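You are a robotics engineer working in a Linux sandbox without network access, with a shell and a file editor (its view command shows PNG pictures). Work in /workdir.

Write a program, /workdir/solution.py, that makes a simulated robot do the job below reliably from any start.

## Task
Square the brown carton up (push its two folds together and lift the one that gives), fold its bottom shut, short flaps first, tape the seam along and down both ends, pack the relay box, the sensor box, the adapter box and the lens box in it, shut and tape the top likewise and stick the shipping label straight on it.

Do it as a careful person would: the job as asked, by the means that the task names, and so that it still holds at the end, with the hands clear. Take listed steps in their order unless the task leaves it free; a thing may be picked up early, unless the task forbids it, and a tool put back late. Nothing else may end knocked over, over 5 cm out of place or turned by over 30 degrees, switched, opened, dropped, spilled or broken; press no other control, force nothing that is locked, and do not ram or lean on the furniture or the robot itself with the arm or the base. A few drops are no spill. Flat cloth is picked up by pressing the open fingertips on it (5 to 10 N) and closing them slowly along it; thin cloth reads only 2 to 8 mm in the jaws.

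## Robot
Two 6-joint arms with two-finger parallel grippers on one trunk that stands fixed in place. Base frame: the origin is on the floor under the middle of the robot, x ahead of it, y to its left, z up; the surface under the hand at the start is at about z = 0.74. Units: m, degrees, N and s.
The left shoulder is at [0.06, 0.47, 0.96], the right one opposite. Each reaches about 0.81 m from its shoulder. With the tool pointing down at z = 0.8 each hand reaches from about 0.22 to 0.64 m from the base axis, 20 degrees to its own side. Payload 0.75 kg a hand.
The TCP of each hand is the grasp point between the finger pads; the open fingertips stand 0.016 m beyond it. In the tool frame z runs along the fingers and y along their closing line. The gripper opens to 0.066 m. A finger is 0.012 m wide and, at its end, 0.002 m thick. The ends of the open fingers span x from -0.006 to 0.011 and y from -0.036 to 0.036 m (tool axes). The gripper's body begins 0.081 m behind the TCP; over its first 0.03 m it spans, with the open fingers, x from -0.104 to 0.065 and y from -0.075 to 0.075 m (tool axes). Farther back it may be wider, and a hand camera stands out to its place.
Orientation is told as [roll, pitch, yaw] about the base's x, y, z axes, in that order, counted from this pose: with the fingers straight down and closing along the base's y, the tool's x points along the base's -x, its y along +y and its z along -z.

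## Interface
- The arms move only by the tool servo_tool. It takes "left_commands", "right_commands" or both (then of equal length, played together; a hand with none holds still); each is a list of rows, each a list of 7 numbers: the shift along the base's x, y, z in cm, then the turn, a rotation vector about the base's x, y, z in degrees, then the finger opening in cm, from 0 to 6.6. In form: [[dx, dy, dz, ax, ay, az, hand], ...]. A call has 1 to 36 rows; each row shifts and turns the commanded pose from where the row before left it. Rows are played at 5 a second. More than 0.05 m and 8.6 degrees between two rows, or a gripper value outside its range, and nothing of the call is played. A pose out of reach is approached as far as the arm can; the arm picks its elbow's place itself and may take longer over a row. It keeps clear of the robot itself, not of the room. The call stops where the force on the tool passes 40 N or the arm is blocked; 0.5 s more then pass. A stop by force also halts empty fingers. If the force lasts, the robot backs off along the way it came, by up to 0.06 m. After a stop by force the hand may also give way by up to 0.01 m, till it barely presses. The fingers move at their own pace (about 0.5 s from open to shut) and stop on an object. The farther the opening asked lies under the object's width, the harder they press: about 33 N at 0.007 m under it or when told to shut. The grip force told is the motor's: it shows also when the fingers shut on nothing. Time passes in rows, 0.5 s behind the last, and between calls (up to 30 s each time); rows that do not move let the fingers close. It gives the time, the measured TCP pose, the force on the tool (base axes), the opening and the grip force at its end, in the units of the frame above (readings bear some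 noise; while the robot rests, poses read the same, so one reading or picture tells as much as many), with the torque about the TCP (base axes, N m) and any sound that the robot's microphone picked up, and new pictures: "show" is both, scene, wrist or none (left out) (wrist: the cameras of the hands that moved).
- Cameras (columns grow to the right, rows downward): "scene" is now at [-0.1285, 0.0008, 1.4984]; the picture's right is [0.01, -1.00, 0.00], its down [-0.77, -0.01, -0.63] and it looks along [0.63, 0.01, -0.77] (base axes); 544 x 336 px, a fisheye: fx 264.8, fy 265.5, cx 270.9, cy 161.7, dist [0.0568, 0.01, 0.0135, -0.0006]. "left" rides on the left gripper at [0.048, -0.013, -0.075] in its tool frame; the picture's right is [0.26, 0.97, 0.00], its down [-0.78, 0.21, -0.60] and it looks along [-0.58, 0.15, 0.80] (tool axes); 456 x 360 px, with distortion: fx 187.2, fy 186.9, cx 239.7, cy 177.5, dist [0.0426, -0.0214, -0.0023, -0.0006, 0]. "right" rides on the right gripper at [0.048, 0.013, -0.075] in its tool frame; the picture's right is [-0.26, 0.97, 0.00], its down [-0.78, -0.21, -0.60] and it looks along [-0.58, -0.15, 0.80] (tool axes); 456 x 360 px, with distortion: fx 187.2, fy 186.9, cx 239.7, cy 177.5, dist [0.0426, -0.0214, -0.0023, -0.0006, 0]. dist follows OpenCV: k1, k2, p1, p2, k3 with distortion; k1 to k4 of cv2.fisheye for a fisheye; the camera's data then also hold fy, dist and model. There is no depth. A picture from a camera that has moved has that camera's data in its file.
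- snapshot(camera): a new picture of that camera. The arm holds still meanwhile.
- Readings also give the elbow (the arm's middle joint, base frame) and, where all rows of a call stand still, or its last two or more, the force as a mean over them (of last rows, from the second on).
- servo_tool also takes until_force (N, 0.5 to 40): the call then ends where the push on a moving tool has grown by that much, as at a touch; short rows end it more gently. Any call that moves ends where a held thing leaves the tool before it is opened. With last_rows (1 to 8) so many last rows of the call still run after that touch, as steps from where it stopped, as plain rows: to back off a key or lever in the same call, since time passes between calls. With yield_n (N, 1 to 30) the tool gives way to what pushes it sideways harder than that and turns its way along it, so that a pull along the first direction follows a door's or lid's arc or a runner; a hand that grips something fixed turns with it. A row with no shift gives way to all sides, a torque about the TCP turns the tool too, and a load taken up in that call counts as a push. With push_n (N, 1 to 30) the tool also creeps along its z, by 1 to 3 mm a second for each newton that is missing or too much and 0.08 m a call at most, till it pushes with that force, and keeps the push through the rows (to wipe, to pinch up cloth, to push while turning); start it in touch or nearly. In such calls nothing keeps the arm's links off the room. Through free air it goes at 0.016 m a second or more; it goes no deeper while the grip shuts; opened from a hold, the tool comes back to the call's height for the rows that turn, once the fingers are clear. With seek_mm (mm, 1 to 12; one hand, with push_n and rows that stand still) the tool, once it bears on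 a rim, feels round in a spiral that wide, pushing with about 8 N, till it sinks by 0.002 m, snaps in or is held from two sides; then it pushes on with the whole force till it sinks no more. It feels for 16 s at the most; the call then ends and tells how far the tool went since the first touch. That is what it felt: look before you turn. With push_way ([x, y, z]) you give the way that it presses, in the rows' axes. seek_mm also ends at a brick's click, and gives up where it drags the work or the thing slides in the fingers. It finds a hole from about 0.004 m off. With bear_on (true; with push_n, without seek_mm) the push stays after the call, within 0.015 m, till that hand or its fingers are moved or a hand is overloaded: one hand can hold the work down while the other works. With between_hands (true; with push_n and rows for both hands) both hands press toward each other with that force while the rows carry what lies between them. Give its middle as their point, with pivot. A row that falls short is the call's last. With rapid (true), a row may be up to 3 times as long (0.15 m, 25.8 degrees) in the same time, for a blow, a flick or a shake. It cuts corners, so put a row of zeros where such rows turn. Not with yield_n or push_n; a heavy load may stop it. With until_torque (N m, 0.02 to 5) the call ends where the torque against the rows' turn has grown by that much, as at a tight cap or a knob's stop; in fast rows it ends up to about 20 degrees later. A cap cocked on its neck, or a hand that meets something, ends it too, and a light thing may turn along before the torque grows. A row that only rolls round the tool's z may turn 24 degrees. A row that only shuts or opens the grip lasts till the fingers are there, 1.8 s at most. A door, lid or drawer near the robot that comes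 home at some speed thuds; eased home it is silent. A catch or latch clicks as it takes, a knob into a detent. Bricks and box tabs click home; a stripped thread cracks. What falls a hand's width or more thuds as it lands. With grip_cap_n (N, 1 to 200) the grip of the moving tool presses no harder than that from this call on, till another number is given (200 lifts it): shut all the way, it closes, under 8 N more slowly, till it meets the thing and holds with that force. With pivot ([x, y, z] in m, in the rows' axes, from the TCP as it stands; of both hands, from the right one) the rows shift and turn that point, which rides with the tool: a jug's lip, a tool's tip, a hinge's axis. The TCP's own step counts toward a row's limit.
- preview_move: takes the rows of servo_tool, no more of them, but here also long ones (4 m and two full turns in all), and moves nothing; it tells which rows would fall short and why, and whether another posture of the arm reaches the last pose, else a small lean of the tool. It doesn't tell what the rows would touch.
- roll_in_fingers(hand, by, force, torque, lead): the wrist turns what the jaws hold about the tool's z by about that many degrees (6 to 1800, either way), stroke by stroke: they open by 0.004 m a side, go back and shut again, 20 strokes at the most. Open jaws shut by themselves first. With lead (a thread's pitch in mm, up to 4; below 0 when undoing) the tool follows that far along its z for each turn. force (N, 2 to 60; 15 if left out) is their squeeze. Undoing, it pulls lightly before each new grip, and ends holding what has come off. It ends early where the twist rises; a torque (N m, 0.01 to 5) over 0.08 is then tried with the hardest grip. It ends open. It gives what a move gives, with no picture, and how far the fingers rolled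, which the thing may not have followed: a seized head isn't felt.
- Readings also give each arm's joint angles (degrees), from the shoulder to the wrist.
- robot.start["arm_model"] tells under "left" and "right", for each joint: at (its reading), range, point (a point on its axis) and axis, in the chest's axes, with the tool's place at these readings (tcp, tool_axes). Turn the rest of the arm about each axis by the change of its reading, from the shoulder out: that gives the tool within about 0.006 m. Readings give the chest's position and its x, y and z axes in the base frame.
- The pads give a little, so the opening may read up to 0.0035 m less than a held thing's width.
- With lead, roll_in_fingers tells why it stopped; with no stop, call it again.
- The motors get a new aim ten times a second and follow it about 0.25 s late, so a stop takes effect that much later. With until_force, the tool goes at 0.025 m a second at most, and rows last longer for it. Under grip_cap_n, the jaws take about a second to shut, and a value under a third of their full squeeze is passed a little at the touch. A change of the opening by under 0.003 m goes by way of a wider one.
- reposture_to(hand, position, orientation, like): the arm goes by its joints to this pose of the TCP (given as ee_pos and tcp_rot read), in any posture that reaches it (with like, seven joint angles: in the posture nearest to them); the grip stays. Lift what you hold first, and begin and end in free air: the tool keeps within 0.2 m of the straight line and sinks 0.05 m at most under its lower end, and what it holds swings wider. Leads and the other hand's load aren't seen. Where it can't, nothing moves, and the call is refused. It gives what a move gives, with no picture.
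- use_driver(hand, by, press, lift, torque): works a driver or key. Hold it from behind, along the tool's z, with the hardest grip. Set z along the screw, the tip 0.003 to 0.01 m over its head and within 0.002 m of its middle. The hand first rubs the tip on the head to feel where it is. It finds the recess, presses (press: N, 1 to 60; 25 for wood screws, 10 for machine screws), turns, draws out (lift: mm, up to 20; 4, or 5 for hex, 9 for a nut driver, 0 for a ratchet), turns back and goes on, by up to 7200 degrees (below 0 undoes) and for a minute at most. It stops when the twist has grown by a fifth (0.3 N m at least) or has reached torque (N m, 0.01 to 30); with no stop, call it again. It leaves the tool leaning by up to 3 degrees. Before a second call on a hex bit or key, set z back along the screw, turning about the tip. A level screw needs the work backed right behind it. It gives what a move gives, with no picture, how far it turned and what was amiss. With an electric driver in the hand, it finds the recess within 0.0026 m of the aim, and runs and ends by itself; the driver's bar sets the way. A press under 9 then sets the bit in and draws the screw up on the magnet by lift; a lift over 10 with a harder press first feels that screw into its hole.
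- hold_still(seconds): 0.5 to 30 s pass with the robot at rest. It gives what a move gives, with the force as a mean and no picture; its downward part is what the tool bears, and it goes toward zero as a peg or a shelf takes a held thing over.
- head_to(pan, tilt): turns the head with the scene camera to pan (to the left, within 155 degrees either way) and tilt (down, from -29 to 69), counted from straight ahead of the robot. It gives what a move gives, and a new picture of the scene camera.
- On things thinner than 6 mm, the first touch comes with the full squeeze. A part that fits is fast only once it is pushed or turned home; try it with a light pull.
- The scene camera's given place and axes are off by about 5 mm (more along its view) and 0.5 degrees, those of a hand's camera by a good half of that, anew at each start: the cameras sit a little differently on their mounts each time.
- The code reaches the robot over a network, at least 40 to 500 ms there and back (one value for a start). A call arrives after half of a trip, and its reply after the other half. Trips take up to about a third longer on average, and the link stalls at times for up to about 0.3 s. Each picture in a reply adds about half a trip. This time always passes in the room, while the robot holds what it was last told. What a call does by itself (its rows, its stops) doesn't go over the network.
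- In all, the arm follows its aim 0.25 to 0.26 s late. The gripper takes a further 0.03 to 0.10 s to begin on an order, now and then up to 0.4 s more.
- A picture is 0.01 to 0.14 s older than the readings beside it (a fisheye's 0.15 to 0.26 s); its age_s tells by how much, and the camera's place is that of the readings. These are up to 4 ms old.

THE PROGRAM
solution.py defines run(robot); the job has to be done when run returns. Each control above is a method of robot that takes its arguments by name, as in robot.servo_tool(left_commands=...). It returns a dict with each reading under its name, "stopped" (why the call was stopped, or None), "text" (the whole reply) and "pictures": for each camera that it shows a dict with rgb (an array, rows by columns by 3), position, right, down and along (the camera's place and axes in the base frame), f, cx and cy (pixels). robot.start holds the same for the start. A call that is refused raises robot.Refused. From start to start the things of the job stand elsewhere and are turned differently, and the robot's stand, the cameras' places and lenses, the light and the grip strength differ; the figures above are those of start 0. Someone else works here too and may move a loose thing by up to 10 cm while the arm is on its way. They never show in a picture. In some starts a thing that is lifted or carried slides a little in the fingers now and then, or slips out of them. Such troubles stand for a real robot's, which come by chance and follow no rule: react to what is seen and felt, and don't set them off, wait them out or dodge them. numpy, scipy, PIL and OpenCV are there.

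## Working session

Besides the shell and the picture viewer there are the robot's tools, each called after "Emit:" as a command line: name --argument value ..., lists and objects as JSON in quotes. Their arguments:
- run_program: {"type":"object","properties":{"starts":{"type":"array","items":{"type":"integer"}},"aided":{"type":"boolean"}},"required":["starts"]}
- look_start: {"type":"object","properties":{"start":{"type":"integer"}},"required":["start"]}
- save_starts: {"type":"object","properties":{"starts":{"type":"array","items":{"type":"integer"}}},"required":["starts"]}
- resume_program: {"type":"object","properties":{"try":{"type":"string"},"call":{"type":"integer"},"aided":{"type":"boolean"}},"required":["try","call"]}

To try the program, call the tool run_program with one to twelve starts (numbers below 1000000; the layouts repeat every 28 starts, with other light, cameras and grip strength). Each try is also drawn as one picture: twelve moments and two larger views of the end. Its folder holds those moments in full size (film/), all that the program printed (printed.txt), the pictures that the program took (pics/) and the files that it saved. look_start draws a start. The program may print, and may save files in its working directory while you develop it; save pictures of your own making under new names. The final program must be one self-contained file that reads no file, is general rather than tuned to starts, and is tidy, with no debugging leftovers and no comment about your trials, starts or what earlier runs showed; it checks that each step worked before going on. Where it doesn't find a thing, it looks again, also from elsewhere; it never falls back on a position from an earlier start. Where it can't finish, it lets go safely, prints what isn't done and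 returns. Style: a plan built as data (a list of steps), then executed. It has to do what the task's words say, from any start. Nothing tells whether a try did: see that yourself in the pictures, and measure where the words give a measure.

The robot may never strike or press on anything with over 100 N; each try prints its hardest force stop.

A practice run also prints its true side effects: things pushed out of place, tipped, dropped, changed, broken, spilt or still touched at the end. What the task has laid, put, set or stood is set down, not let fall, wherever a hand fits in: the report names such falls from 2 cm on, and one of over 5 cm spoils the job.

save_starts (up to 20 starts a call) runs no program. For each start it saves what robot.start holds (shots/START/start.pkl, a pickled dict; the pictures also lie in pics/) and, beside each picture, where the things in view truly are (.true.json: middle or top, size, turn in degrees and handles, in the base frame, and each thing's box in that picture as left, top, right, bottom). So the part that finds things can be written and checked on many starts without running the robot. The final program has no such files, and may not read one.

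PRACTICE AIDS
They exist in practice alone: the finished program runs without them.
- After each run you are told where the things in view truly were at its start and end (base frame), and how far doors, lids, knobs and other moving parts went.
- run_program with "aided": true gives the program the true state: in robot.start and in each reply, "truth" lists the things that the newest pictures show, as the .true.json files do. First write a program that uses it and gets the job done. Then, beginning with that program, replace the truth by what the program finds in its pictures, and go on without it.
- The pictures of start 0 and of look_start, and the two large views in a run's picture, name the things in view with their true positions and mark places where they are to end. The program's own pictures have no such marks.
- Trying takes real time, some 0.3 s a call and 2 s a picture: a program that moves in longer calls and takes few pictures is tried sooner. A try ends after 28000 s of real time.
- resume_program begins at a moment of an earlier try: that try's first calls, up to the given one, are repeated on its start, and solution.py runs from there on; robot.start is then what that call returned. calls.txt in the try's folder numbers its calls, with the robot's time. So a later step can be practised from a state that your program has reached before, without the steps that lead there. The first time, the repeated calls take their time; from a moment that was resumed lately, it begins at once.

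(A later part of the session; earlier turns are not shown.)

```bash
cd /workdir; cat dev/core.py dev/vis.py dev/x.py
```

```text
import numpy as np
import cv2
from scipy.spatial.transform import Rotation

X, Y, Z = np.eye(3)
HANDS = ("left", "right")
SIDE = {"left": 1.0, "right": -1.0}
DOWN = np.diag([-1.0, 1.0, -1.0])
TIP = np.array([0.0025, 0.0, 0.016])
OPEN = 0.066


class Trouble(Exception):
    """A step did not give what it should."""


# ---------------------------------------------------------------- geometry

def unit(v):
    v = np.asarray(v, float)
    return v / np.linalg.norm(v)


def rot(axis, degrees):
    return Rotation.from_rotvec(unit(axis) * np.radians(degrees)).as_matrix()


def rotvec(R):
    return np.degrees(Rotation.from_matrix(R).as_rotvec())


def from_rotvec(v):
    return Rotation.from_rotvec(np.radians(v)).as_matrix()


def axes(z, x=None, y=None):
    """The rotation with this z whose x, or y, lies nearest to the one given."""
    z = unit(z)
    if x is None:
        x = np.cross(y, z)
    x = unit(x - np.dot(x, z) * z)
    return np.column_stack([x, np.cross(z, x), z])


def pose(p=(0, 0, 0), R=np.eye(3)):
    T = np.eye(4)
    T[:3, :3], T[:3, 3] = R, p
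    return T


def inv(T):
    return pose(-T[:3, :3].T @ T[:3, 3], T[:3, :3].T)


def at(T, points):
    return np.asarray(points, float) @ T[:3, :3].T + T[:3, 3]


def shifted(T, by):
    return pose(T[:3, 3] + by, T[:3, :3])


def turned(T, point, axis, degrees):
    R = rot(axis, degrees)
    return pose(point + R @ (T[:3, 3] - point), R @ T[:3, :3])


def between(A, B, s):
    R = from_rotvec(s * rotvec(B[:3, :3] @ A[:3, :3].T)) @ A[:3, :3]
    return pose(A[:3, 3] + s * (B[:3, 3] - A[:3, 3]), R)


def apart(A, B):
    return np.linalg.norm(B[:3, 3] - A[:3, 3]), np.linalg.norm(rotvec(B[:3, :3] @ A[:3, :3].T))


# ---------------------------------------------------------------- the arms

class Arm:
    """Kinematics of one arm. All poses are those of the point between the fingertips."""

    JOINTS = [0, 1, 3, 4, 5, 6]
    PLAY = np.array([0.15, 0.15, 0.55, 0.2, 0.25, 0.18])
    PLAY_PER_LEVER = np.array([0, 2.2, 0, 0, 0, 0])
    SAG_PER_LEVER = np.array([0, 2.7, 1.5, 0, 0, 0])
    GIVE = np.array([0.4, 0.3, 0.2, 0.8, 0.5, 1.0])
    FLEX_PER_LEVER = np.array([0, 0, -0.6, -2.1, 0.6, 0])

    def __init__(self, name, start):
        model, chest = start["arm_model"][name], np.array(start["chest position"])
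        self.name = name
        self.zero = np.array(model["at"])[self.JOINTS]
        self.range = np.array(model["range"])[self.JOINTS]
        self.points = np.array(model["point"])[self.JOINTS] + chest
        self.axes = np.array([unit(model["axis"][j]) for j in self.JOINTS])
        R = Rotation.from_matrix(np.array(model["tool_axes"]).T).as_matrix()
        self.tool = pose(np.array(model["tcp"]) + chest + R @ TIP, R)
        self.offset = np.zeros(6)
        self.read(start)
        self.grip = min(OPEN, self.gap)
        self.slip, self.push = np.zeros(6), np.zeros(3)
        self.contact, self.weight, self.middle = np.zeros(3), 0.0, np.zeros(3)
        self.aim = self.q.copy()
        self.command = self.fk(self.lead(self.q))

    def read(self, reply):
        name = self.name
        R = Rotation.from_euler("xyz", reply[name + "_tcp_rot"], degrees=True).as_matrix() @ DOWN
        self.reading = pose(np.array(reply[name + "_ee_pos"]) + R @ TIP, R)
        self.angles = self.ik(self.reading, np.array(reply[name + "_joint angles"])[self.JOINTS], 2)[0]
        self.q = self.angles + self.offset + self.FLEX_PER_LEVER * self.levers(self.angles)
        self.now = self.fk(self.q)
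        self.gap = reply[name + "_finger_gap"]
        self.force = np.array(reply[name + "_wrist_force"])

    def chain(self, q):
        turns = from_rotvec(self.axes * (q - self.zero)[:, None])
        T, ways, points = np.eye(4), [], []
        for R, way, point in zip(turns, self.axes, self.points):
            ways.append(T[:3, :3] @ way)
            points.append(at(T, point))
            T = T @ pose(point - R @ point, R)
        return T @ self.tool, np.array(ways), np.array(points)

    def fk(self, q):
        return self.chain(q)[0]

    def ik(self, T, q, rounds=40):
        """Joint angles for a pose, from q on, and by how much they miss it."""
        for _ in range(rounds):
            now, ways, points = self.chain(q)
            miss = np.r_[T[:3, 3] - now[:3, 3], 0.2 * np.radians(rotvec(T[:3, :3] @ now[:3, :3].T))]
            if np.linalg.norm(miss) < 5e-5:
                break
            J = np.vstack([np.cross(ways, now[:3, 3] - points).T, 0.2 * ways.T])
            step = np.degrees(J.T @ np.linalg.solve(J @ J.T + 5e-5 * np.eye(6), miss))
            step *= min(1.0, 20 / np.abs(step).max())
            q = np.clip(q + step, self.range[:, 0] + 1, self.range[:, 1] - 1)
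        return q, np.linalg.norm(miss)

    def levers(self, q):
        """Each joint's lever for the weight of the hand."""
        T, ways, points = self.chain(q)
        return np.cross(ways, at(T, [0, 0, -0.126]) - points)[:, 2]

    def lead(self, q):
        """The angles to ask for so that sag and friction leave the joints at q."""
        lever = self.levers(q)
        play = self.PLAY + self.PLAY_PER_LEVER * np.abs(lever)
        T, ways, points = self.chain(q)
        give = self.GIVE * (np.cross(ways, at(T, self.contact) - points) @ self.push
                            + np.cross(ways, at(T, self.middle) - points)[:, 2] * self.weight)
        return q - self.offset + (self.SAG_PER_LEVER - self.FLEX_PER_LEVER) * lever + self.slip * play + give

    def row(self, q, grip):
        """The next row for servo_tool, which takes the joints to q."""
        self.slip = np.clip(self.slip + (q - self.aim) / 0.06, -1, 1)
        self.aim, self.grip = q, grip
        old, new = self.command @ pose(-TIP), self.fk(self.lead(q)) @ pose(-TIP)
        far, angle = apart(old, new)
        new = between(old, new, min(1.0, 0.049 / max(far, 1e-9), 8.5 / max(angle, 1e-9)))
        self.command = new @ pose(TIP)
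        shift, turn = new[:3, 3] - old[:3, 3], rotvec(new[:3, :3] @ old[:3, :3].T)
        return [float(v) for v in (*(100 * shift), *turn, min(6.6, 100 * grip))]


# ---------------------------------------------------------------- pictures

class View:
    """A picture with its camera. T is the camera's pose: right, down, along, place."""

    def __init__(self, picture):
        self.rgb = np.asarray(picture["rgb"], np.float32)
        self.fisheye = picture["model"] == "fisheye"
        self.dist = np.array(picture["dist"], float)
        self.K = np.array([[picture["f"], 0, picture["cx"]], [0, picture["fy"], picture["cy"]], [0, 0, 1]])
        self.T = pose(picture["position"], axes(picture["along"], x=np.array(picture["right"])))
        self.height, self.width = self.rgb.shape[:2]

    def project(self, points, T=None):
        x, y, z = np.moveaxis(at(inv(self.T if T is None else T), points), -1, 0)
        d = self.dist
        if self.fisheye:
            r = np.hypot(x, y) + 1e-12
            t = np.arctan2(r, z)
            k = t * (1 + d[0] * t ** 2 + d[1] * t ** 4 + d[2] * t ** 6 + d[3] * t ** 8) / r
            u, v = x * k, y * k
        else:
            x, y = x / np.maximum(z, 1e-4), y / np.maximum(z, 1e-4)
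            r2 = np.minimum(x * x + y * y, 3.0)
            k = 1 + d[0] * r2 + d[1] * r2 ** 2 + d[4] * r2 ** 3
            u = x * k + 2 * d[2] * np.clip(x * y, -2, 2) + d[3] * (r2 + 2 * np.minimum(x * x, 3))
            v = y * k + 2 * d[3] * np.clip(x * y, -2, 2) + d[2] * (r2 + 2 * np.minimum(y * y, 3))
        return np.stack([u * self.K[0, 0] + self.K[0, 2], v * self.K[1, 1] + self.K[1, 2]], -1)

    def rays(self, pixels):
        undo = cv2.fisheye.undistortPoints if self.fisheye else cv2.undistortPoints
        flat = undo(np.asarray(pixels, float).reshape(-1, 1, 2), self.K, self.dist).reshape(-1, 2)
        return np.c_[flat, np.ones(len(flat))] @ self.T[:3, :3].T

    def on_level(self, pixels, z):
        rays = self.rays(pixels)
        return self.T[:3, 3] + rays * ((z - self.T[2, 3]) / rays[:, 2])[:, None]

    def inside(self, pixels, margin=2):
        u, v = pixels[..., 0], pixels[..., 1]
        return (u > margin) & (u < self.width - 1 - margin) & (v > margin) & (v < self.height - 1 - margin)


def sample(image, pixels):
    pixels = np.clip(pixels, -1e4, 1e4).astype(np.float32)
    return cv2.remap(image, pixels[..., 0], pixels[..., 1], cv2.INTER_LINEAR, borderMode=cv2.BORDER_REPLICATE)

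import json,pickle
np.set_printoptions(precision=4,suppress=True,linewidth=200)
_print=print
_log=[]
def print(*a):
    if not _log: _log.append(open('log.txt','w'))
    _print(*a,file=_log[0],flush=True)
STD=('stops so far','taken','clock','left_','right_','chest','head pan','left joints','right joints','truth')
BOT=[]
DRY=globals().get('DRY',False)
class Bot:
    def __init__(s,robot):
        BOT.append(s)
        s.r=robot;s.st=dict(robot.start);s.n=0;s.said=set()
        if 'arm_model' not in s.st: s.st['arm_model']=MODEL
        s.a={h:Arm(h,s.st) for h in HANDS};s.L=s.a['left'];s.R=s.a['right']
        for h,A in s.a.items():
            A.offset=np.array(OFFS[h]);A.read(s.st);A.aim=A.q.copy()
        s.goal={h:s.a[h].now.copy() for h in HANDS}
    def up(s,r):
        s.n+=1;s.st.update(r)
        for h in HANDS: s.a[h].read(s.st)
        x=[l[:170] for l in r['text'].split('\n') if l and not l.startswith(STD)]
        if x: print('  !',s.n,x)
        return r
    def go(s,*way,step=.03,ang=5.5,**kw):
        """each way point: dict(left=T,right=T,gl=,gr=,n=,step=)"""
        rows={h:[] for h in HANDS};used=set()
        for way_i,w in enumerate(way):
            n=w.get('n',1)
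            f0={h:s.a[h].push for h in HANDS}
            for h in HANDS:
                if h in w or 'g'+h[0] in w: used.add(h)
                if h in w:
                    d,a=apart(s.goal[h],w[h]);n=max(n,int(np.ceil(max(d/w.get('step',step),a/ang))))
            for h in HANDS:
                A=s.a[h];g=w.get('g'+h[0],A.grip)
                for k in range(1,n+1):
                    if h in w:
                        q,e=A.ik(between(s.goal[h],w[h],k/n),A.aim)
                        if (e>.002 or np.abs(q-A.aim).max()>25) and (h,s.n) not in s.said: s.said.add((h,s.n));print('  IK',h,'call',s.n+1,'way',way_i,round(e,4),np.round(q))
                        A.push=f0[h]+(np.array(w.get('f'+h[0],[0,0,0.]))-f0[h])*k/n
                        rows[h].append(A.row(q,g))
                    else: A.grip=g;rows[h].append([0.]*6+[min(6.6,g*100)])
                if h in w: s.goal[h]=w[h]
        for i in range(0,len(rows['left']),36):
            r=s.up(s.r.servo_tool(**{h+'_commands':rows[h][i:i+36] for h in used},**kw))
            if r['stopped']:
                for h in used:
                    A=s.a[h];A.command=A.reading.copy();A.aim=A.q.copy();A.slip*=0;A.push=np.zeros(3);s.goal[h]=A.now.copy()
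                break
        return r
    def repo(s,h,T,like=None,g=None):
        A=s.a[h];q,e=A.ik(T,A.aim if like is None else np.array(like,float),100)
        if e>.002: print('  IK repo',h,e,np.round(q))
        A.slip=np.clip((q-A.aim)/.06,-1,1);A.aim=q;C=A.fk(A.lead(q));A.command=C;s.goal[h]=T;C=C@pose(-TIP)
        return s.up(s.r.reposture_to(hand=h,position=list(map(float,C[:3,3])),orientation=list(map(float,Rotation.from_matrix(C[:3,:3]@DOWN).as_euler('xyz',degrees=True))),like=list(map(float,np.insert(q,2,0)))))
    def swing(s,h,T,like=None,f=(0,0,0),rate=5):
        A=s.a[h];q,e=A.ik(T,A.aim if like is None else np.array(like,float),100);q0=A.aim.copy()
        if e>.002: print('  IK swing',h,e,np.round(q))
        n=int(np.ceil(np.abs(q-q0).max()/rate/2))+1
        while max(max(d/.035,a/6.5) for d,a in[apart(A.fk(q0+(q-q0)*k/n),A.fk(q0+(q-q0)*(k+1)/n)) for k in range(n)])>1: n+=1
        A.push=np.array(f,float);rows=[A.row(q0+(q-q0)*k/n,A.grip) for k in range(1,n+1)];s.goal[h]=T
        for i in range(0,n,36): r=s.up(s.r.servo_tool(**{h+'_commands':rows[i:i+36]}))
        return r
    def snap(s,c):
        return s.up(s.r.snapshot(camera=c))['pictures'][c]
    def rep(s,h,tag=''):
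        A=s.a[h];T=A.now;G=s.goal[h]
        f=lambda v,n=0:','.join(f'{x:.{n}f}' for x in v)
        print(f"{tag} #{s.n} {h[0]} {f(T[:3,3]*1000)} d {f((T-G)[:3,3]*1000,1)} r {f(rotvec(T[:3,:3]@G[:3,:3].T),1)} F {f(A.force)} gap {A.gap*1000:.1f} q {f(A.q)} dq {f(A.aim-A.q,1)}")
    def tr(s,cam='scene',names=None,quiet=False):
        s.snap(cam); T={t['name'].replace('brown carton','c').strip():t for t in s.st.get('truth',[])}
        if DRY:
            for t in json.load(open('/workdir/shots/22/pics/000_scene.true.json'))['things']: T.setdefault(t['name'].replace('brown carton','c').strip(),t)
        out=[]
        for n,t in sorted(T.items()):
            if names is None and (not n.startswith('c') or n=='c inside'): continue
            if names is not None and not any(k==n or (len(k)>1 and k in n) for k in names): continue
            if 'now' in t: out.append(f"{''.join(w[0] for w in n.split()[1:3])}{'F' if 'flap' in n else ''}:{t['now']:.0f}")
            else: out.append(f"{n}:{t.get('centre',t.get('top'))} y{t['yaw']:.0f} t{t.get('tilt')}")
        if not quiet: print(f'   T#{s.n}',' '.join(out))
        return T
    def state(s): return dict(n=s.n,goal=s.goal,arm={h:{k:getattr(A,k) for k in('slip','aim','command','grip')} for h,A in s.a.items()},model=s.st['arm_model'])
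CAMP={'left':np.array([.048,-.013,-.075])-TIP,'right':np.array([.048,.013,-.075])-TIP}
def campose(h,eye,look,up,roll=0):
    R=axes(np.array(look,float)-eye,x=-np.array(up,float))@rot(Z,roll)
    return pose(np.array(eye)-R@CAMP[h],R)
def dn(p,roll=0,pitch=0,yaw=0): return pose(p,rot(Z,yaw)@rot(Y,pitch)@rot(X,roll)@DOWN)
OFFS={'left':[.05,0.1,-.24,.1,.4,.1],'right':[.16,0,.26,-1.73,.18,-2.04]}
class Rec:
    """records all replies; with src, plays those of an earlier try back up to a call"""
    def __init__(s,robot,src=None,upto=0):
        s._r=robot;s.Refused=robot.Refused;s._old=[];s._f=open('rec.pkl','wb');s.start=robot.start
        if src:
            f=open(f'/workdir/runs/{src}/rec.pkl','rb');s.start=pickle.load(f);s._old=[pickle.load(f) for _ in range(upto)]
        pickle.dump(dict(s.start),s._f)
    def __getattr__(s,name):
        def call(**kw):
            if s._old:
                n,k,r=s._old.pop(0)
                if n!=name or str(k)[:60]!=str(kw)[:60]: print('REPLAY DIFFERS',n,name)
                if not s._old: print('------- live from here')
            else: r=dict(getattr(s._r,name)(**kw))
            pickle.dump((name,kw,r),s._f);s._f.flush();return r
        return call
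def seeds(A,T,near=None):
    near=A.aim if near is None else np.array(near,float)
    o=[A.ik(T,np.array([near[0],20,100,a,b,c],float),60) for a,b in((0,60),(90,60),(-90,60)) for c in(-110,0,110)]
    return min(o,key=lambda r:(r[1]>.001,r[1] if r[1]>.001 else np.abs(r[0]-near).sum()))[0]
```

```bash
cd /workdir; cat dev/p1.py dev/p2.py dev/p3.py dev/p4.py
```

```text
def side(h,a,u,v):
    s=SIDE[h];out=v*s
    R=axes(-Z*np.cos(np.radians(a))-out*np.sin(np.radians(a)),x=out)
    return lambda p:pose(p+R@np.array([.0085,0,0]),R)
def frame(b):
    T=b.tr(names=[]); c=np.array(T['c inside']['top']); a=np.radians(T['c inside']['yaw']+90)
    u=np.array([np.cos(a),np.sin(a),0]);v=np.array([-u[1],u[0],0]);c=c+u*.045;c[2]=.74
    return c,u,v
def square(b,robot):
    b.up(robot.head_to(pan=0,tilt=50))
    b.repo('left',side('left',17,X,Y)(np.array([.4,.16,.88])));b.repo('right',side('right',17,X,Y)(np.array([.38,-.24,.88])))
    aL,aR,hL,hR=20,20,.002,.0087
    c,u,v=frame(b)
    L=c+v*.105+Z*hL;Q=c-v*.255+Z*hR;fl=side('left',aL,u,v);fr=side('right',aR,u,v)
    b.go(dict(left=fl(L+v*.01+Z*.06),right=fr(Q-v*.008+Z*.06),gl=.035,gr=.035),dict(left=fl(L+v*.01),right=fr(Q-v*.008),step=.015),dict(left=fl(L+v*.004),right=fr(Q-v*.004),n=2))
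    r=b.go(dict(left=fl(L-v*.014),right=fr(Q+v*.014),step=.004),dict(right=fr(Q+v*.018+Z*.012),step=.004),dict(right=fr(Q+v*.02+Z*.025),step=.004))
    b.rep('right');b.tr(names=['c left wall'])
    def arc(th,slide,pre,rad,aL,aR):
        t=np.radians(th);B=c-v*(.105+slide)+Z*.0035
        return dict(left=side('left',aL,u,v)(L-v*(pre+slide)+Z*.001),right=side('right',aR,u,v)(B+rad*(-v*np.cos(t)+Z*np.sin(t))),step=.008)
    b.go(arc(18,0,.01,.14,20,20),arc(28,0,.006,.144,20,20),arc(40,.02,.004,.147,25,20),arc(50,.04,.004,.148,30,18))
    b.rep('left');b.rep('right');b.tr(names=['c left wall','c inside'])
    b.go(arc(60,.06,.004,.149,35,15),arc(70,.08,.004,.149,40,12),arc(80,.08,.004,.148,45,10))
    b.rep('left');b.rep('right');b.tr(names=['c left wall','c inside'])
    b.go(arc(83,.08,.004,.14,45,10))
    b.rep('right')
    b.go(dict(left=shifted(b.goal['left'],v*.06+Z*.06)),dict(left=shifted(b.goal['left'],v*.12+Z*.2)))
    b.rep('right');b.tr(names=['c left wall','c inside'])
    def drag(*ths,rad=.142):
        b.go(*[dict(right=arc(t,.08,0,rad,0,10)['right'],step=.008) for t in ths])
        b.rep('right');b.tr(names=['c left wall','c inside'])
    drag(90,100);drag(110,120)
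    drag(130,134)
    b.up(robot.hold_still(seconds=10))
    b.go(*[dict(right=arc(t,.08,0,.146,0,10)['right'],step=.015) for t in (130,120,110,100,90)],dict(right=arc(90,.08,0,.19,0,10)['right']))
def squeeze_pose(h,C,e3,phi0,tilt,gap):
    """C carton pose (x long, pointing left; z to the top flaps)"""
    s=SIDE[h];n=C[:3,0]*s;l=C[:3,:3]@rot(X,phi0)@Z
    z=rot(l,tilt*s)@(-n);R=axes(z,y=l*s)
    edge=R[:,0]*.006*np.sign(R[:,0]@n)*min(1,abs(tilt)/5)
    return pose(at(C,[s*(.1085+gap),0,e3])+edge,R)
def lowest(C):
    P=at(C,[[a*.1085,b*.0785,c] for a in(-1,1) for b in(-1,1) for c in(-.1255,.1255)]);return P[:,2].min()
def turn_over(b,C0,deg,goal,e3,phi0,tilts,gl=.045,yaw=0):
    def Cat(s,lift):
        R=rot(Z,yaw*s)@rot(C0[:3,0],deg*s)@C0[:3,:3];C=pose(C0[:3,3]*(1-s)+s*np.r_[goal,0],R);C[2,3]+=.74+lift-lowest(C);return C
    def W(s,lift,gap,**k):
        C=Cat(s,lift);t=np.interp(s,[0,1],tilts)
        f=C[:3,0]*(8 if gap<0 else 0);gap=max(gap,-.001)
        return dict(left=squeeze_pose('left',C,e3,phi0,t,gap),right=squeeze_pose('right',C,e3,phi0,t,gap),fl=-f,fr=f,**k)
    w=W(0,0,.02)
    b.repo('left',shifted(w['left'],Z*.1),like=[33,31,110,95,47,-134]);b.repo('right',shifted(w['right'],Z*.1),like=[22,27,119,90,53,-140])
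    b.go(dict(**w,gl=gl,gr=0),W(0,0,.003,step=.01),W(0,0,-.008,n=4))
    b.rep('left');b.rep('right');b.tr(names=['c left wall','c'])
    b.go(W(0,.015,-.008,step=.01),*[W(s,.015,-.008) for s in np.linspace(0,1,int(abs(deg)/10)+1)[1:]])
    b.rep('left');b.rep('right');b.tr(names=['c left wall','c'])
    b.go(W(1,-.001,-.008,step=.005),W(1,-.001,.004,n=3),W(1,.01,.03))
    b.rep('left');b.rep('right');b.tr()
    return Cat(1,0)
def stand(b):
    T=b.tr(names=['c left wall','c']);c=np.array(T['c']['centre']);a=T['c']['yaw']+90
    C0=pose([c[0],c[1],.8185],rot(Z,a)@np.column_stack([Y,Z,X]))
    return turn_over(b,C0,90,(.36,-.05),-.015,0,(30,0),yaw=10-a)
def top_frame(b,z=.916):
    T=b.tr(names=[]);c=np.array(T['c inside']['top']);a=(T['c inside']['yaw']+180)%180-90
    if DRY and not b.r._old and b.n>30: c,a=((.36,-.05),10) if z>.9 else ((.366,-.015),9)
    print('frame',c,a)
    return pose([c[0],c[1],z],rot(Z,a))
def short_flaps(b,F,deg=150,hold=6):
    """F: top frame, x away from the robot, y along the seam to the left, z=0 at the long hinges"""
    def W(al,off=.0055,rho=.036,lean=15,dz=0,**k):
        a=np.radians(al);w={}
        for h in HANDS:
            s=SIDE[h];d=np.array([0,-s*np.sin(a),np.cos(a)]);n=np.array([0,s*np.cos(a),np.sin(a)])
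            w[h]=F@pose(np.array([0,s*.105,-.0035+dz])+rho*d+off*n,rot(X,-s*lean)@DOWN)
        return dict(**w,**k)
    w=W(0,.03,lean=25,dz=.06)
    b.go(dict(left=shifted(b.goal['left'],Y*.03+Z*.1*(deg>140)),right=shifted(b.goal['right'],-Y*.03+Z*.1*(deg>140)),gl=0,gr=0))
    b.repo('left',w['left'],like=[35,10,90,0,80,-55]);b.repo('right',w['right'],like=[35,10,90,0,80,-55])
    b.go(W(0,.03,lean=25),W(0,.008,lean=25,step=.01),*[W(a,lean=np.interp(a,[0,90,deg],[25,15,3])) for a in np.linspace(0,90,10)[1:]])
    b.go(*[W(a,lean=np.interp(a,[0,90,deg],[25,15,3]),off=.004) for a in np.linspace(90,deg,7)[1:]])
    b.rep('left');b.rep('right');b.tr()
    b.up(b.r.hold_still(seconds=hold));b.tr();b.go(W(deg-20,lean=8),W(105),W(90),W(90,.04),W(90,.1,rho=-.03))
    b.tr()
LEFT_HOLD=rot(X,-42)@rot(Z,-90)@DOWN
def long_flaps(b,F,a0=0):
    def pinch(al,y=.087,**k):
        R=rot(Y,-al);return dict(left=F@pose(np.array([.075,y,0])+R@[.00175,0,.052],R@axes(-Y,x=Z)),**k)
    H=lambda z,x=-.008:F@pose([x,0,z],DOWN)
    b.repo('left',pinch(a0,.16)['left'],like=[30,40,110,110,70,30])
    b.go(dict(right=H(.1),gr=.066,gl=.05),pinch(a0,right=H(.03)),dict(right=H(-.018),step=.01),dict(gl=0,n=4))
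    b.rep('left');b.tr()
    b.go(pinch(a0,fl=-Z*4,n=2),*[pinch(a,fl=-Z*4) for a in np.linspace(a0,66,11)[1:]])
    b.rep('left');b.tr()
    RH=rot(X,35)@rot(Z,90)@DOWN
    def W(al,off=None,dz=0,tilt=27,**k):
        a=np.radians(al);rho=.06-.013*al/90;R=rot(Y,-tilt)@RH
        if off is None: off=.008-.003*al/90
        d=np.array([np.sin(a),0,np.cos(a)]);n=np.array([-np.cos(a),0,np.sin(a)])
        return dict(right=F@pose(np.array([-.075,.035,dz])+rho*d+off*n+rot(Y,-tilt)@X*.031,R),**k)
    b.go(dict(right=H(.0),step=.01),dict(right=H(.05,-.018)),dict(right=H(.1,-.018),gr=.06),W(a0,.02,dz=.05,tilt=27+a0*.7),W(a0,.02,tilt=27+a0*.7),W(a0,tilt=27+a0*.7,step=.01),*[W(a,tilt=np.interp(a,[-30,0,50,90],[6,27,35,28])) for a in np.linspace(a0,90,12)[1:]])
    b.rep('left');b.rep('right');b.tr()
    b.go(dict(gl=.012,n=2),pinch(66,.14,step=.015),W(90,tilt=0,fr=-Z*6))
    b.rep('right');T=b.tr()
    if not DRY and min(t['now'] for n,t in T.items() if n.endswith('bottom flap' if a0==0 else 'top flap'))<60: raise Trouble('jam')
    L=lambda z,**k:dict(left=F@pose([0,.085,z],LEFT_HOLD),**k)
    b.go(dict(left=shifted(b.goal['left'],Z*.04),gl=.066),L(.05),L(.012),L(.006,fl=-Z*8,n=3))
    b.go(dict(right=shifted(b.goal['right'],Z*.08-F[:3,1]*.06)))
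    b.rep('left');b.tr()
def gun_pose(b):
    t=b.tr(names=['gun'])['red tape gun'];R=rot(Z,t['yaw'])
    return pose(np.array(t['centre'])+R@[.1415,-.0495,0],R)
def gun_true(b,tag=''):
    t=b.tr(names=['c inside','c left wall','c front bottom','c back bottom']).get('red tape gun')
    if t is None: print('no gun');return
    T=inv(b.R.now);print(tag,'gun c',(at(T,t['centre'])*1000).round(1),'h',(at(T,t['handles'][0])*1000).round(1),'tilt',t['tilt'],'yaw',t['yaw'],t['centre'],'gap',round(b.R.gap*1000,1))
def grip(gam,gx=-.181,gz=-.016): return pose([gx,.031,gz],rot(Y,-gam)@rot(Z,180)@DOWN)
def take_gun(b,G):
    H=G@grip(5)
    b.repo('right',shifted(H,Z*.08),like=[20,27,113,0,40,-160])
    b.go(dict(right=shifted(H,Z*.06),gr=.045),dict(right=H,step=.02),dict(gr=0,n=4));b.rep('right');gun_true(b)
    nose=at(G,[.012,0,-.029])
    b.go(*[dict(right=turned(G,nose,G[:3,1],a)@grip(5+a),fr=Z*2) for a in np.linspace(0,52,8)[1:]]);gun_true(b)
    b.go(dict(right=shifted(b.goal['right'],Z*.1),fr=Z*4.5));gun_true(b)
def held(b):
    """tool pose in the gun frame, from truth"""
    t=b.tr(names=[],quiet=True)['red tape gun'];T=inv(b.R.now)
    if DRY: K=grip(52)
    else:
        c,h=at(T,t['centre']),at(T,t['handles'][0]);d=unit(c-h);z=unit(np.cross(d,-Y));x=rot(z,-11.06)@d
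        R=np.column_stack([x,np.cross(z,x),z]);K=inv(pose(c+R@[.1415,-.0495,0],R))
    print('held gamma',np.degrees(np.arctan2(K[0,2],K[0,0]*-1*-1)).round(1),'twist',np.degrees(np.arcsin(K[0,1])).round(1),(K[:3,3]*1000).round(1))
    b.R.contact=inv(K)[:3,3];b.R.middle=at(inv(K),[-.11,.04,0]);b.R.weight=2.8
    return K
def gun_at(s,h,phi):
    f=np.radians(phi);x=-(Z*np.cos(f)-Y*np.sin(f));y=-Y*np.cos(f)-Z*np.sin(f)
    return pose([0,s,h],np.column_stack([x,y,np.cross(x,y)]))
def roller_true(b,F,tag=''):
    T=b.tr(names=['c inside','c front bottom','c back bottom','c front top','c back top']);t=T.get('red tape gun')
    if t is None or DRY: return np.zeros(3)
    c,h=at(inv(F),t['centre']),at(inv(F),t['handles'][0]);d=unit(c-h);z=unit(-X+d*d[0]);x=rot(z,-11.06)@d;y=np.cross(z,x)
    p=c+x*.1415-y*.0495-Z*.0035;e=at(inv(F)@b.R.now,b.R.contact)-Z*.0035
    print(tag,'roller true',(p*1000).round(1),'phi',np.degrees(np.arctan2(x[1],-x[2])).round(1),'model',(e*1000).round(1),'gap',round(b.R.gap*1000,1));return p-e
def put_gun(b,G):
    K=held(b);nose=at(G,[.012,0,-.029]);P=lambda a,z=0:shifted(turned(G,nose,G[:3,1],a)@grip(5+a,K[0,3],K[2,3]),Z*z)
    b.swing('right',P(47,.1),like=[22,10,110,0,60,-160])
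    b.go(dict(right=P(47,.02)),dict(right=P(47,0),step=.006));gun_true(b);b.R.weight=1.5
    b.go(*[dict(right=P(a)) for a in np.linspace(47,0,8)[1:]]);gun_true(b);b.R.weight=0;b.R.contact=np.zeros(3)
    b.go(dict(gr=.045,n=3),dict(right=P(0,.08)));gun_true(b)
```

```bash
cd /workdir; cat dev/p5.py dev/p6.py dev/p7.py dev/m.py
```

```text
def heard(r,w): return any(l.startswith('heard') and w in l for l in r['text'].split('\n'))
def ready_gun(b,F):
    b.swing('right',F@gun_at(-.19,.0,40)@grip(52),like=[10,-10,120,50,50,-20],f=Z*3)
def strip(b,F):
    K=held(b)
    def W(s,h,phi,fy=0,fz=0,**k): return dict(right=F@gun_at(s,h+.0035,phi)@K,fr=-Z*fz+F[:3,1]*fy,**k)
    def look(tag): roller_true(b,F,tag)
    hold=b.goal['left']
    L=lambda f,fy=0:dict(left=hold,fl=-Z*f-F[:3,1]*fy)
    b.go(W(-.17,-.02,55),W(-.145,-.031,PHI));K=held(b);b.snap('right')
    r=b.go(W(-.135,-.031,PHI,**L(14)),W(-.1205,-.031,PHI,step=.007));look('wall')
    got=heard(r,'rip')
    for f in(7,9,11):
        r=b.go(W(-.1205,-.031,PHI,f,n=3,**L(14,f*.3)));look('press %d'%f)
        if got or heard(r,'rip'): break
    b.go(W(-.1205,-.031,PHI,f+1,n=2),W(-.1205,-.003,PHI,f+1,step=.005));look('up')
    b.go(W(-.1205,.02,PHI-8,f-2,step=.005),W(-.115,.028,PHI-15,0,n=2));look('up2')
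    b.go(W(-.108,.026,3,n=3,**L(10)),W(-.102,.013,0,n=3),W(-.102,.012,0,0,5.5,n=3));look('down')
    b.go(W(-.03,.012,0,0,5.5,step=.012,**L(10)));look('mid')
    b.go(W(.0,.012,2,0,5.5,step=.012),dict(left=shifted(b.goal['left'],Z*.03+F[:3,1]*.02),fr=-Z*5.5),dict(left=F@pose([-.03,.27,.02],axes([.1,-.6,-.8],y=X))))
    b.go(W(.095,.012,16,0,5,step=.015),W(.11,.012,20,0,1,step=.008),W(.145,.012,20,step=.01));look('beyond')
    for k in((.15,-.015,18),(.149,-.026,17),(.147,-.03,20)):
        r=b.go(W(*k,step=.006));look('cut')
        if heard(r,'snap'): break
    b.go(W(.165,.0,18),W(.16,.05,25),W(-.16,.06,20))
PHI=65
def spin(b,F,half,goal):
    """F: top frame whose y points left; half: outer half sizes along F's x and y; turns it by +90 deg"""
    yaw=np.degrees(np.arctan2(F[1,0],F[0,0]));K=held(b)
    def W(k,gap,h=-.03,**kw):
        T=pose(F[:3,3]*(1-k)+k*np.r_[goal[:2],F[2,3]],rot(Z,yaw+(goal[2]+90-yaw)*k))
        lean=np.interp(k,[0,1],[35,10]);out=np.interp(k,[0,1],[8,25])
        R=rot(X,-lean)@rot(Y,out)@axes(-Z,x=X)
        left=T@pose(np.array([half[0]+gap,half[1]-.028,h])+R@[.0085,0,0],R)
        Rg=rot(Z,-90+np.interp(k,[0,1],[38,12]))@gun_at(0,0,10)[:3,:3]
        right=T@pose(np.array([-half[0]-.012-gap,-half[1]+.028,h])-Rg@[0,0,-.029],Rg)@K
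        return dict(left=left,right=right,**kw)
    b.go(W(0,.02,.05,gl=0));b.rep('left');b.rep('right')
    b.go(W(0,.02),W(0,.003,step=.008),*[W(k,.0) for k in np.linspace(0,1,19)[1:]]);b.rep('left');b.rep('right');b.tr(names=['c inside'])
    b.go(W(1,.02,step=.01),W(1,.02,.05))
def any_frame(b,z,near,dry):
    T=b.tr(names=['c inside']);c=np.array(T['c inside']['top']);a=(T['c inside']['yaw']+90-near+45)%90-45+near
    if DRY and not b.r._old: c,a=dry[:2],dry[2]
    print('frame',c,a)
    return pose([c[0],c[1],z],rot(Z,a))
def seal(b,F):
    z=F[2,3];goal=(.38,-.05,12)
    strip(b,F)
    spin(b,any_frame(b,z,12,goal),(.0785,.1085),goal)
    spin(b,any_frame(b,z,12,goal),(.1085,.0785),goal)
    F=any_frame(b,z,12,goal)
    L=lambda z,**k:dict(left=F@pose([0,.075,z],LEFT_HOLD),**k)
    b.go(L(.06,gl=.066,right=F@gun_at(-.17,.05,25)@held(b)),L(.012),L(.006,fl=-Z*8,n=3))
    strip(b,F)
def look_ends(b,F):
    R={h:axes([0,-.55*SIDE[h],-.83],y=X*SIDE[h]) for h in HANDS}
    def P(s,z,f=0,**k): return dict(**{h:F@pose([0,s*SIDE[h],z],R[h]) for h in HANDS},fl=-F[:3,1]*f,fr=F[:3,1]*f,**k)
    b.go(dict(right=shifted(b.goal['right'],Z*.12)))
    b.swing('right',P(.17,.03)['right'],like=[40,10,110,0,30,-50])
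    b.go(P(.17,.0,gl=.066,gr=.066));b.snap('left');b.snap('right')
def flip(b,F,goal=(.36,-.02),yaw=6):
    C0=F@pose([0,0,-.0505],np.column_stack([Y,X,-Z]));a0=np.degrees(np.arctan2(F[1,0],F[0,0]))
    def Cat(s,lift):
        R=rot(Z,(yaw-a0)*s)@rot(C0[:3,0],SG*180*s)@C0[:3,:3];C=pose(C0[:3,3]*(1-s)+s*np.r_[goal,0],R)
        C[2,3]+=.74+lift-at(C,[[a*.1085,c*.0785,d] for a in(-1,1) for c in(-1,1) for d in(-.054,.1255)])[:,2].min();return C
    def W(s,lift,gap,**k):
        C=Cat(s,lift);t=TL*np.interp(s,[0,1],(42,-42))
        f=C[:3,0]*(8 if gap<0 else 0);gap=max(gap,-.001)
        return dict(left=squeeze_pose('left',C,.028,PH,t,gap),right=squeeze_pose('right',C,.028,PH,t,gap),fl=-f,fr=f,**k)
    w=W(0,0,.025)
    b.repo('left',shifted(w['left'],Z*.1),like=LK[0]);b.repo('right',shifted(w['right'],Z*.1),like=LK[1])
    b.go(dict(**w,gl=.045,gr=0),W(0,0,.003,step=.01),W(0,0,-.008,n=4))
    b.rep('left');b.rep('right');b.tr(names=['c inside'])
    b.go(W(0,.03,-.008,step=.015),*[W(s,.03+.1*s,-.008) for s in np.linspace(0,.5,10)[1:]])
    b.go(*[W(s,.03+.1*(1-s),-.008) for s in np.linspace(.5,1,10)[1:]]);b.rep('left');b.rep('right');b.tr(names=['c','c inside'])
    b.go(W(1,.008,-.008,step=.015),W(1,-.001,-.008,step=.005),W(1,-.001,.004,n=3),W(1,.01,.035),W(1,.16,.05))
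    b.rep('left');b.rep('right');b.tr()
SG,PH,TL=1,-90,1
LK=[33,31,110,95,47,-134],[22,27,119,90,53,-140]
def spread(b,F):
    def L(al,off=-.0055,dz=0,**k):
        a=np.radians(al);w={}
        for h in HANDS:
            s=-SIDE[h];d=np.array([-s*np.sin(a),0,np.cos(a)]);n=np.array([s*np.cos(a),0,np.sin(a)])
            w[h]=F@pose(np.array([s*.075,0,dz])+.052*d+off*n,axes([0,s*.55,-.83],x=s*Y))
        return dict(**w,**k)
    w=L(0,-.025,.08)
    b.repo('left',shifted(w['left'],Y*.1),like=[35,10,90,0,80,135]);b.repo('right',shifted(w['right'],-Y*.1),like=[35,10,90,0,80,95])
    b.go(L(0,-.025,.08,gl=0,gr=0),L(0,-.025),L(0,step=.008),*[L(a) for a in np.linspace(0,-75,9)[1:]]);b.rep('left');b.rep('right');b.tr()
    b.go(L(-50),L(-25,-.015),L(-20,-.03),L(-20,-.03,.07))
    b.go(dict(left=shifted(b.goal['left'],Y*.15),right=shifted(b.goal['right'],-Y*.2-X*.1)));b.tr()

def up_frame(b,dry=(.36,-.02,6)):
    T=b.tr(names=['c']);c=None
    if DRY: return pose([*dry[:2],.848],rot(Z,dry[2]))
    for p,q in(('c','c back wall'),('c left wall','c right wall'),('c left top flap','c right top flap')):
        if p in T and q in T: c=(np.array(T[p]['centre'])+T[q]['centre'])/2;break
    a=(T['c']['yaw']+180)%180-90
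    if c is None: c=np.array(T['c']['centre'])+rot(Z,a)@X*.07675*np.sign(.38-T['c']['centre'][0])
    print('frame',c,a)
    return pose([c[0],c[1],.848],rot(Z,a))
SIZE={'relay':(.1,.056,.03),'sensor':(.095,.05,.032),'adapter':(.075,.054,.034),'lens':(.06,.048,.045)}
SLOT={'relay':(-1,-.04),'sensor':(1,-.044),'adapter':(1,.052),'lens':(-1,.054)}
def box_pose(b,n):
    t=b.tr(names=[n])[n+' box'];return pose([*t['centre'][:2],.74],rot(Z,t['yaw']))
SH=np.array([.06,.47,.96])
def stretch(T): return np.linalg.norm(at(T,[0,0,-.216])-SH)
def within(T,lim=.59):
    ax=np.cross(Z,SH-T[:3,3])
    for a in range(0,60,2):
        U=turned(T,T[:3,3],ax,a)
        if stretch(U)<lim: break
    return U
def posture(A,T):
    return min((A.ik(T,np.array([30,20,90,0,70,r],float),100) for r in(-120,0,120)),key=lambda r:(r[1]>.001 or abs(r[0][5])>168,abs(r[0][5]-A.aim[5])))
def pick(b,T,w):
    U=within(shifted(T,Z*.2));b.swing('left',U,like=posture(b.L,U)[0])
    b.go(dict(left=within(shifted(T,Z*.045),.603),gl=.066),dict(left=T,step=.015),dict(gl=w-.012,n=4));b.rep('left','pick')
    b.go(dict(left=within(shifted(T,Z*.05),.603)),dict(left=U))
def stage(b,n,S):
    l,w,h=SIZE[n];B=box_pose(b,n);o=[]
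    for f in(0,180):
        for p in(0,10,20,30,40,48):
            for r in(-16,-8,0,8,16):
                for m in(-14,-7,0,7,14):
                    T=B@pose([0,0,h-.016],rot(Z,f+m)@rot(X,r)@rot(Y,-p)@DOWN);o.append((max(stretch(T),.585)*3000+p*.2+abs(r)+abs(m),f,p,r,m,T))
    _,f,p,r,m,T=min(o,key=lambda v:v[0]);print('stage',n,f,p,r,m,stretch(T))
    pick(b,T,w);P=pose([*S,.74+h-.016],rot(Z,0)@rot(Y,-p)@DOWN)
    U=shifted(P,Z*.15);b.swing('left',U,like=posture(b.L,U)[0])
    b.go(dict(left=shifted(P,Z*.015)),dict(left=P,step=.005),dict(gl=.066,n=3),dict(left=U));b.tr(names=[n])
    if DRY: STAGED[n]=pose([*S,.74])
STAGED={}
def pack(b,n):
    l,w,h=SIZE[n];A=b.L;row,y=SLOT[n]
    g=pose([.006*(y>0),0,h-.014],rot(Y,9)@DOWN)
    B=STAGED[n] if n in STAGED else box_pose(b,n)
    F=up_frame(b)
    P=F@turned(pose([row*(.01+w/2),y,-.101],rot(Z,-90*np.sign(y))),np.array([row*.01,0,-.101]),Y,-row*TILT)@g
    qP=posture(A,P)[0]
    def cost(T):
        q,e=posture(A,T);return (e>.001 or abs(q[5])>168 or stretch(T)>.595,abs(q[5]-qP[5]))
    pick(b,min((B@pose(R=rot(Z,f))@g for f in(0,180)),key=cost),w)
    U=within(shifted(P,Z*.19-F[:3,0]*row*.012));M=within(shifted(P,Z*.1-F[:3,0]*row*.008),.6);N=shifted(P,Z*.035-F[:3,0]*row*.002)
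    b.swing('left',U,like=qP)
    b.go(dict(left=M),dict(left=N),dict(left=shifted(P,Z*.001),step=.008));b.rep('left','set');b.tr(names=[n,'c'])
    b.go(dict(gl=w+.006,n=3),dict(left=N,step=.015),dict(left=M),dict(left=U));b.tr(names=['box','c'])
TILT=13
def label_pose(b):
    t=b.tr(names=['label'])['shipping label'];return pose(t['centre'],rot(Z,t['yaw']+90))
def pinch_pose(Lb,d,pitch,yaw=0,dz=0): return Lb@pose([-.057+d,0,dz],rot(Y,pitch)@rot(Z,YAW)@axes(X,x=-Y))
def take_label(b):
    Lb=label_pose(b)
    b.repo('right',pinch_pose(Lb,-.06,25,0,.09),like=[40,40,96,28,-44,-101])
    b.go(dict(right=pinch_pose(Lb,-.02,15),gr=.03),dict(right=pinch_pose(Lb,.012,15,0,-.002),step=.01),dict(gr=0,n=4));b.rep('right');b.tr(names=['label'])
    b.go(dict(right=pinch_pose(Lb,.010,10,0,.02),step=.005),dict(right=pinch_pose(Lb,0,10,0,.1),step=.015));b.rep('right');b.tr(names=['label'])
YAW=20
def push_left(b,F,by):
    R=rot(X,50)@rot(Z,90)@DOWN
    P=lambda y,z:dict(right=F@pose([0,y,z],R))
    b.go(dict(left=shifted(b.goal['left'],Y*.12+Z*.1)))
    b.go(dict(**P(-.14,.0),gr=.066),P(-.125,-.05),P(-.11,-.05,),dict(**P(-.11+by,-.05),step=.015),P(-.15+by,-.03),P(-.17+by,.08))
def stick_label(b,P,p0,p1):
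    """P: where the label is to lie, x from the pinched end to the free one"""
    def W(h,pitch,**k): return dict(right=pinch_pose(P,.114-np.sqrt(.102**2-h*h*.9),pitch,0,h),**k)
    def L(x,z,f=0,**k): return dict(left=P@pose([x,0,z],axes([-.5,0,-.86],x=Z)),fl=-Z*f,**k)
    def look(tag): b.tr(names=['shipping','c inside']);b.snap('left')
    b.go(dict(right=shifted(W(.06,p0)['right'],Z*.04)));b.rep('right')
    b.repo('left',L(.09,.07)['left'],like=seeds(b.L,L(.09,.07)['left']))
    b.go(W(.07,p0,gl=.04));look('above')
    b.go(W(.045,p0,step=.008));look('touch')
    b.go(W(.025,(p0+p1)/2,step=.005),W(.006,p1,step=.005));b.rep('right');look('down')
    b.go(L(.04,.02),L(.04,.002,step=.008),L(.04,0,8,n=3));look('far')
    b.go(L(.0,0,8,step=.01),L(-.012,0,10,n=3));look('middle')
    b.go(dict(right=shifted(b.goal['right'],Z*.003),gr=.008,n=3,fl=-Z*10,left=b.goal['left']));look('open')
    b.go(dict(right=shifted(b.goal['right'],-P[:3,0]*.03),step=.005,fl=-Z*10,left=b.goal['left']));b.rep('right');look('out')
    b.go(dict(right=shifted(b.goal['right'],-P[:3,0]*.05+Z*.02)),L(-.048,0,8,step=.01));look('near')
    b.go(L(-.03,.02),L(.06,.08));look('end')
def run(robot):
    robot=Rec(robot)
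    b=Bot(robot)
    square(b,robot)
    C=stand(b)
    F=top_frame(b)
    short_flaps(b,F)
    long_flaps(b,F)
    G=gun_pose(b)
    take_gun(b,G)
    F=top_frame(b)
    ready_gun(b,F)
    seal(b,F)
    put_gun(b,G)
    F=top_frame(b)
    b.go(dict(right=shifted(b.goal['right'],Z*.12)))
    flip(b,F)
    spread(b,up_frame(b))
    pack(b,'relay');pack(b,'sensor');stage(b,'lens',(.34,.215));stage(b,'adapter',(.47,.215));pack(b,'adapter');pack(b,'lens')
    F=up_frame(b);F[2,3]=.8425
    short_flaps(b,F,135)
    long_flaps(b,F,-26)
    G=gun_pose(b)
    take_gun(b,G)
    F=any_frame(b,.8425,10,(.37,-.02,9))
    ready_gun(b,F)
    seal(b,F)
    put_gun(b,G)
    F=any_frame(b,.8425,10,(.38,-.05,9))
    look_ends(b,F)
    push_left(b,F,.13)
    take_label(b)
    F=any_frame(b,.8425,10,(.36,.08,9))
    stick_label(b,F@pose([-.03,-.02,.004],rot(Z,90)),12,22)
```

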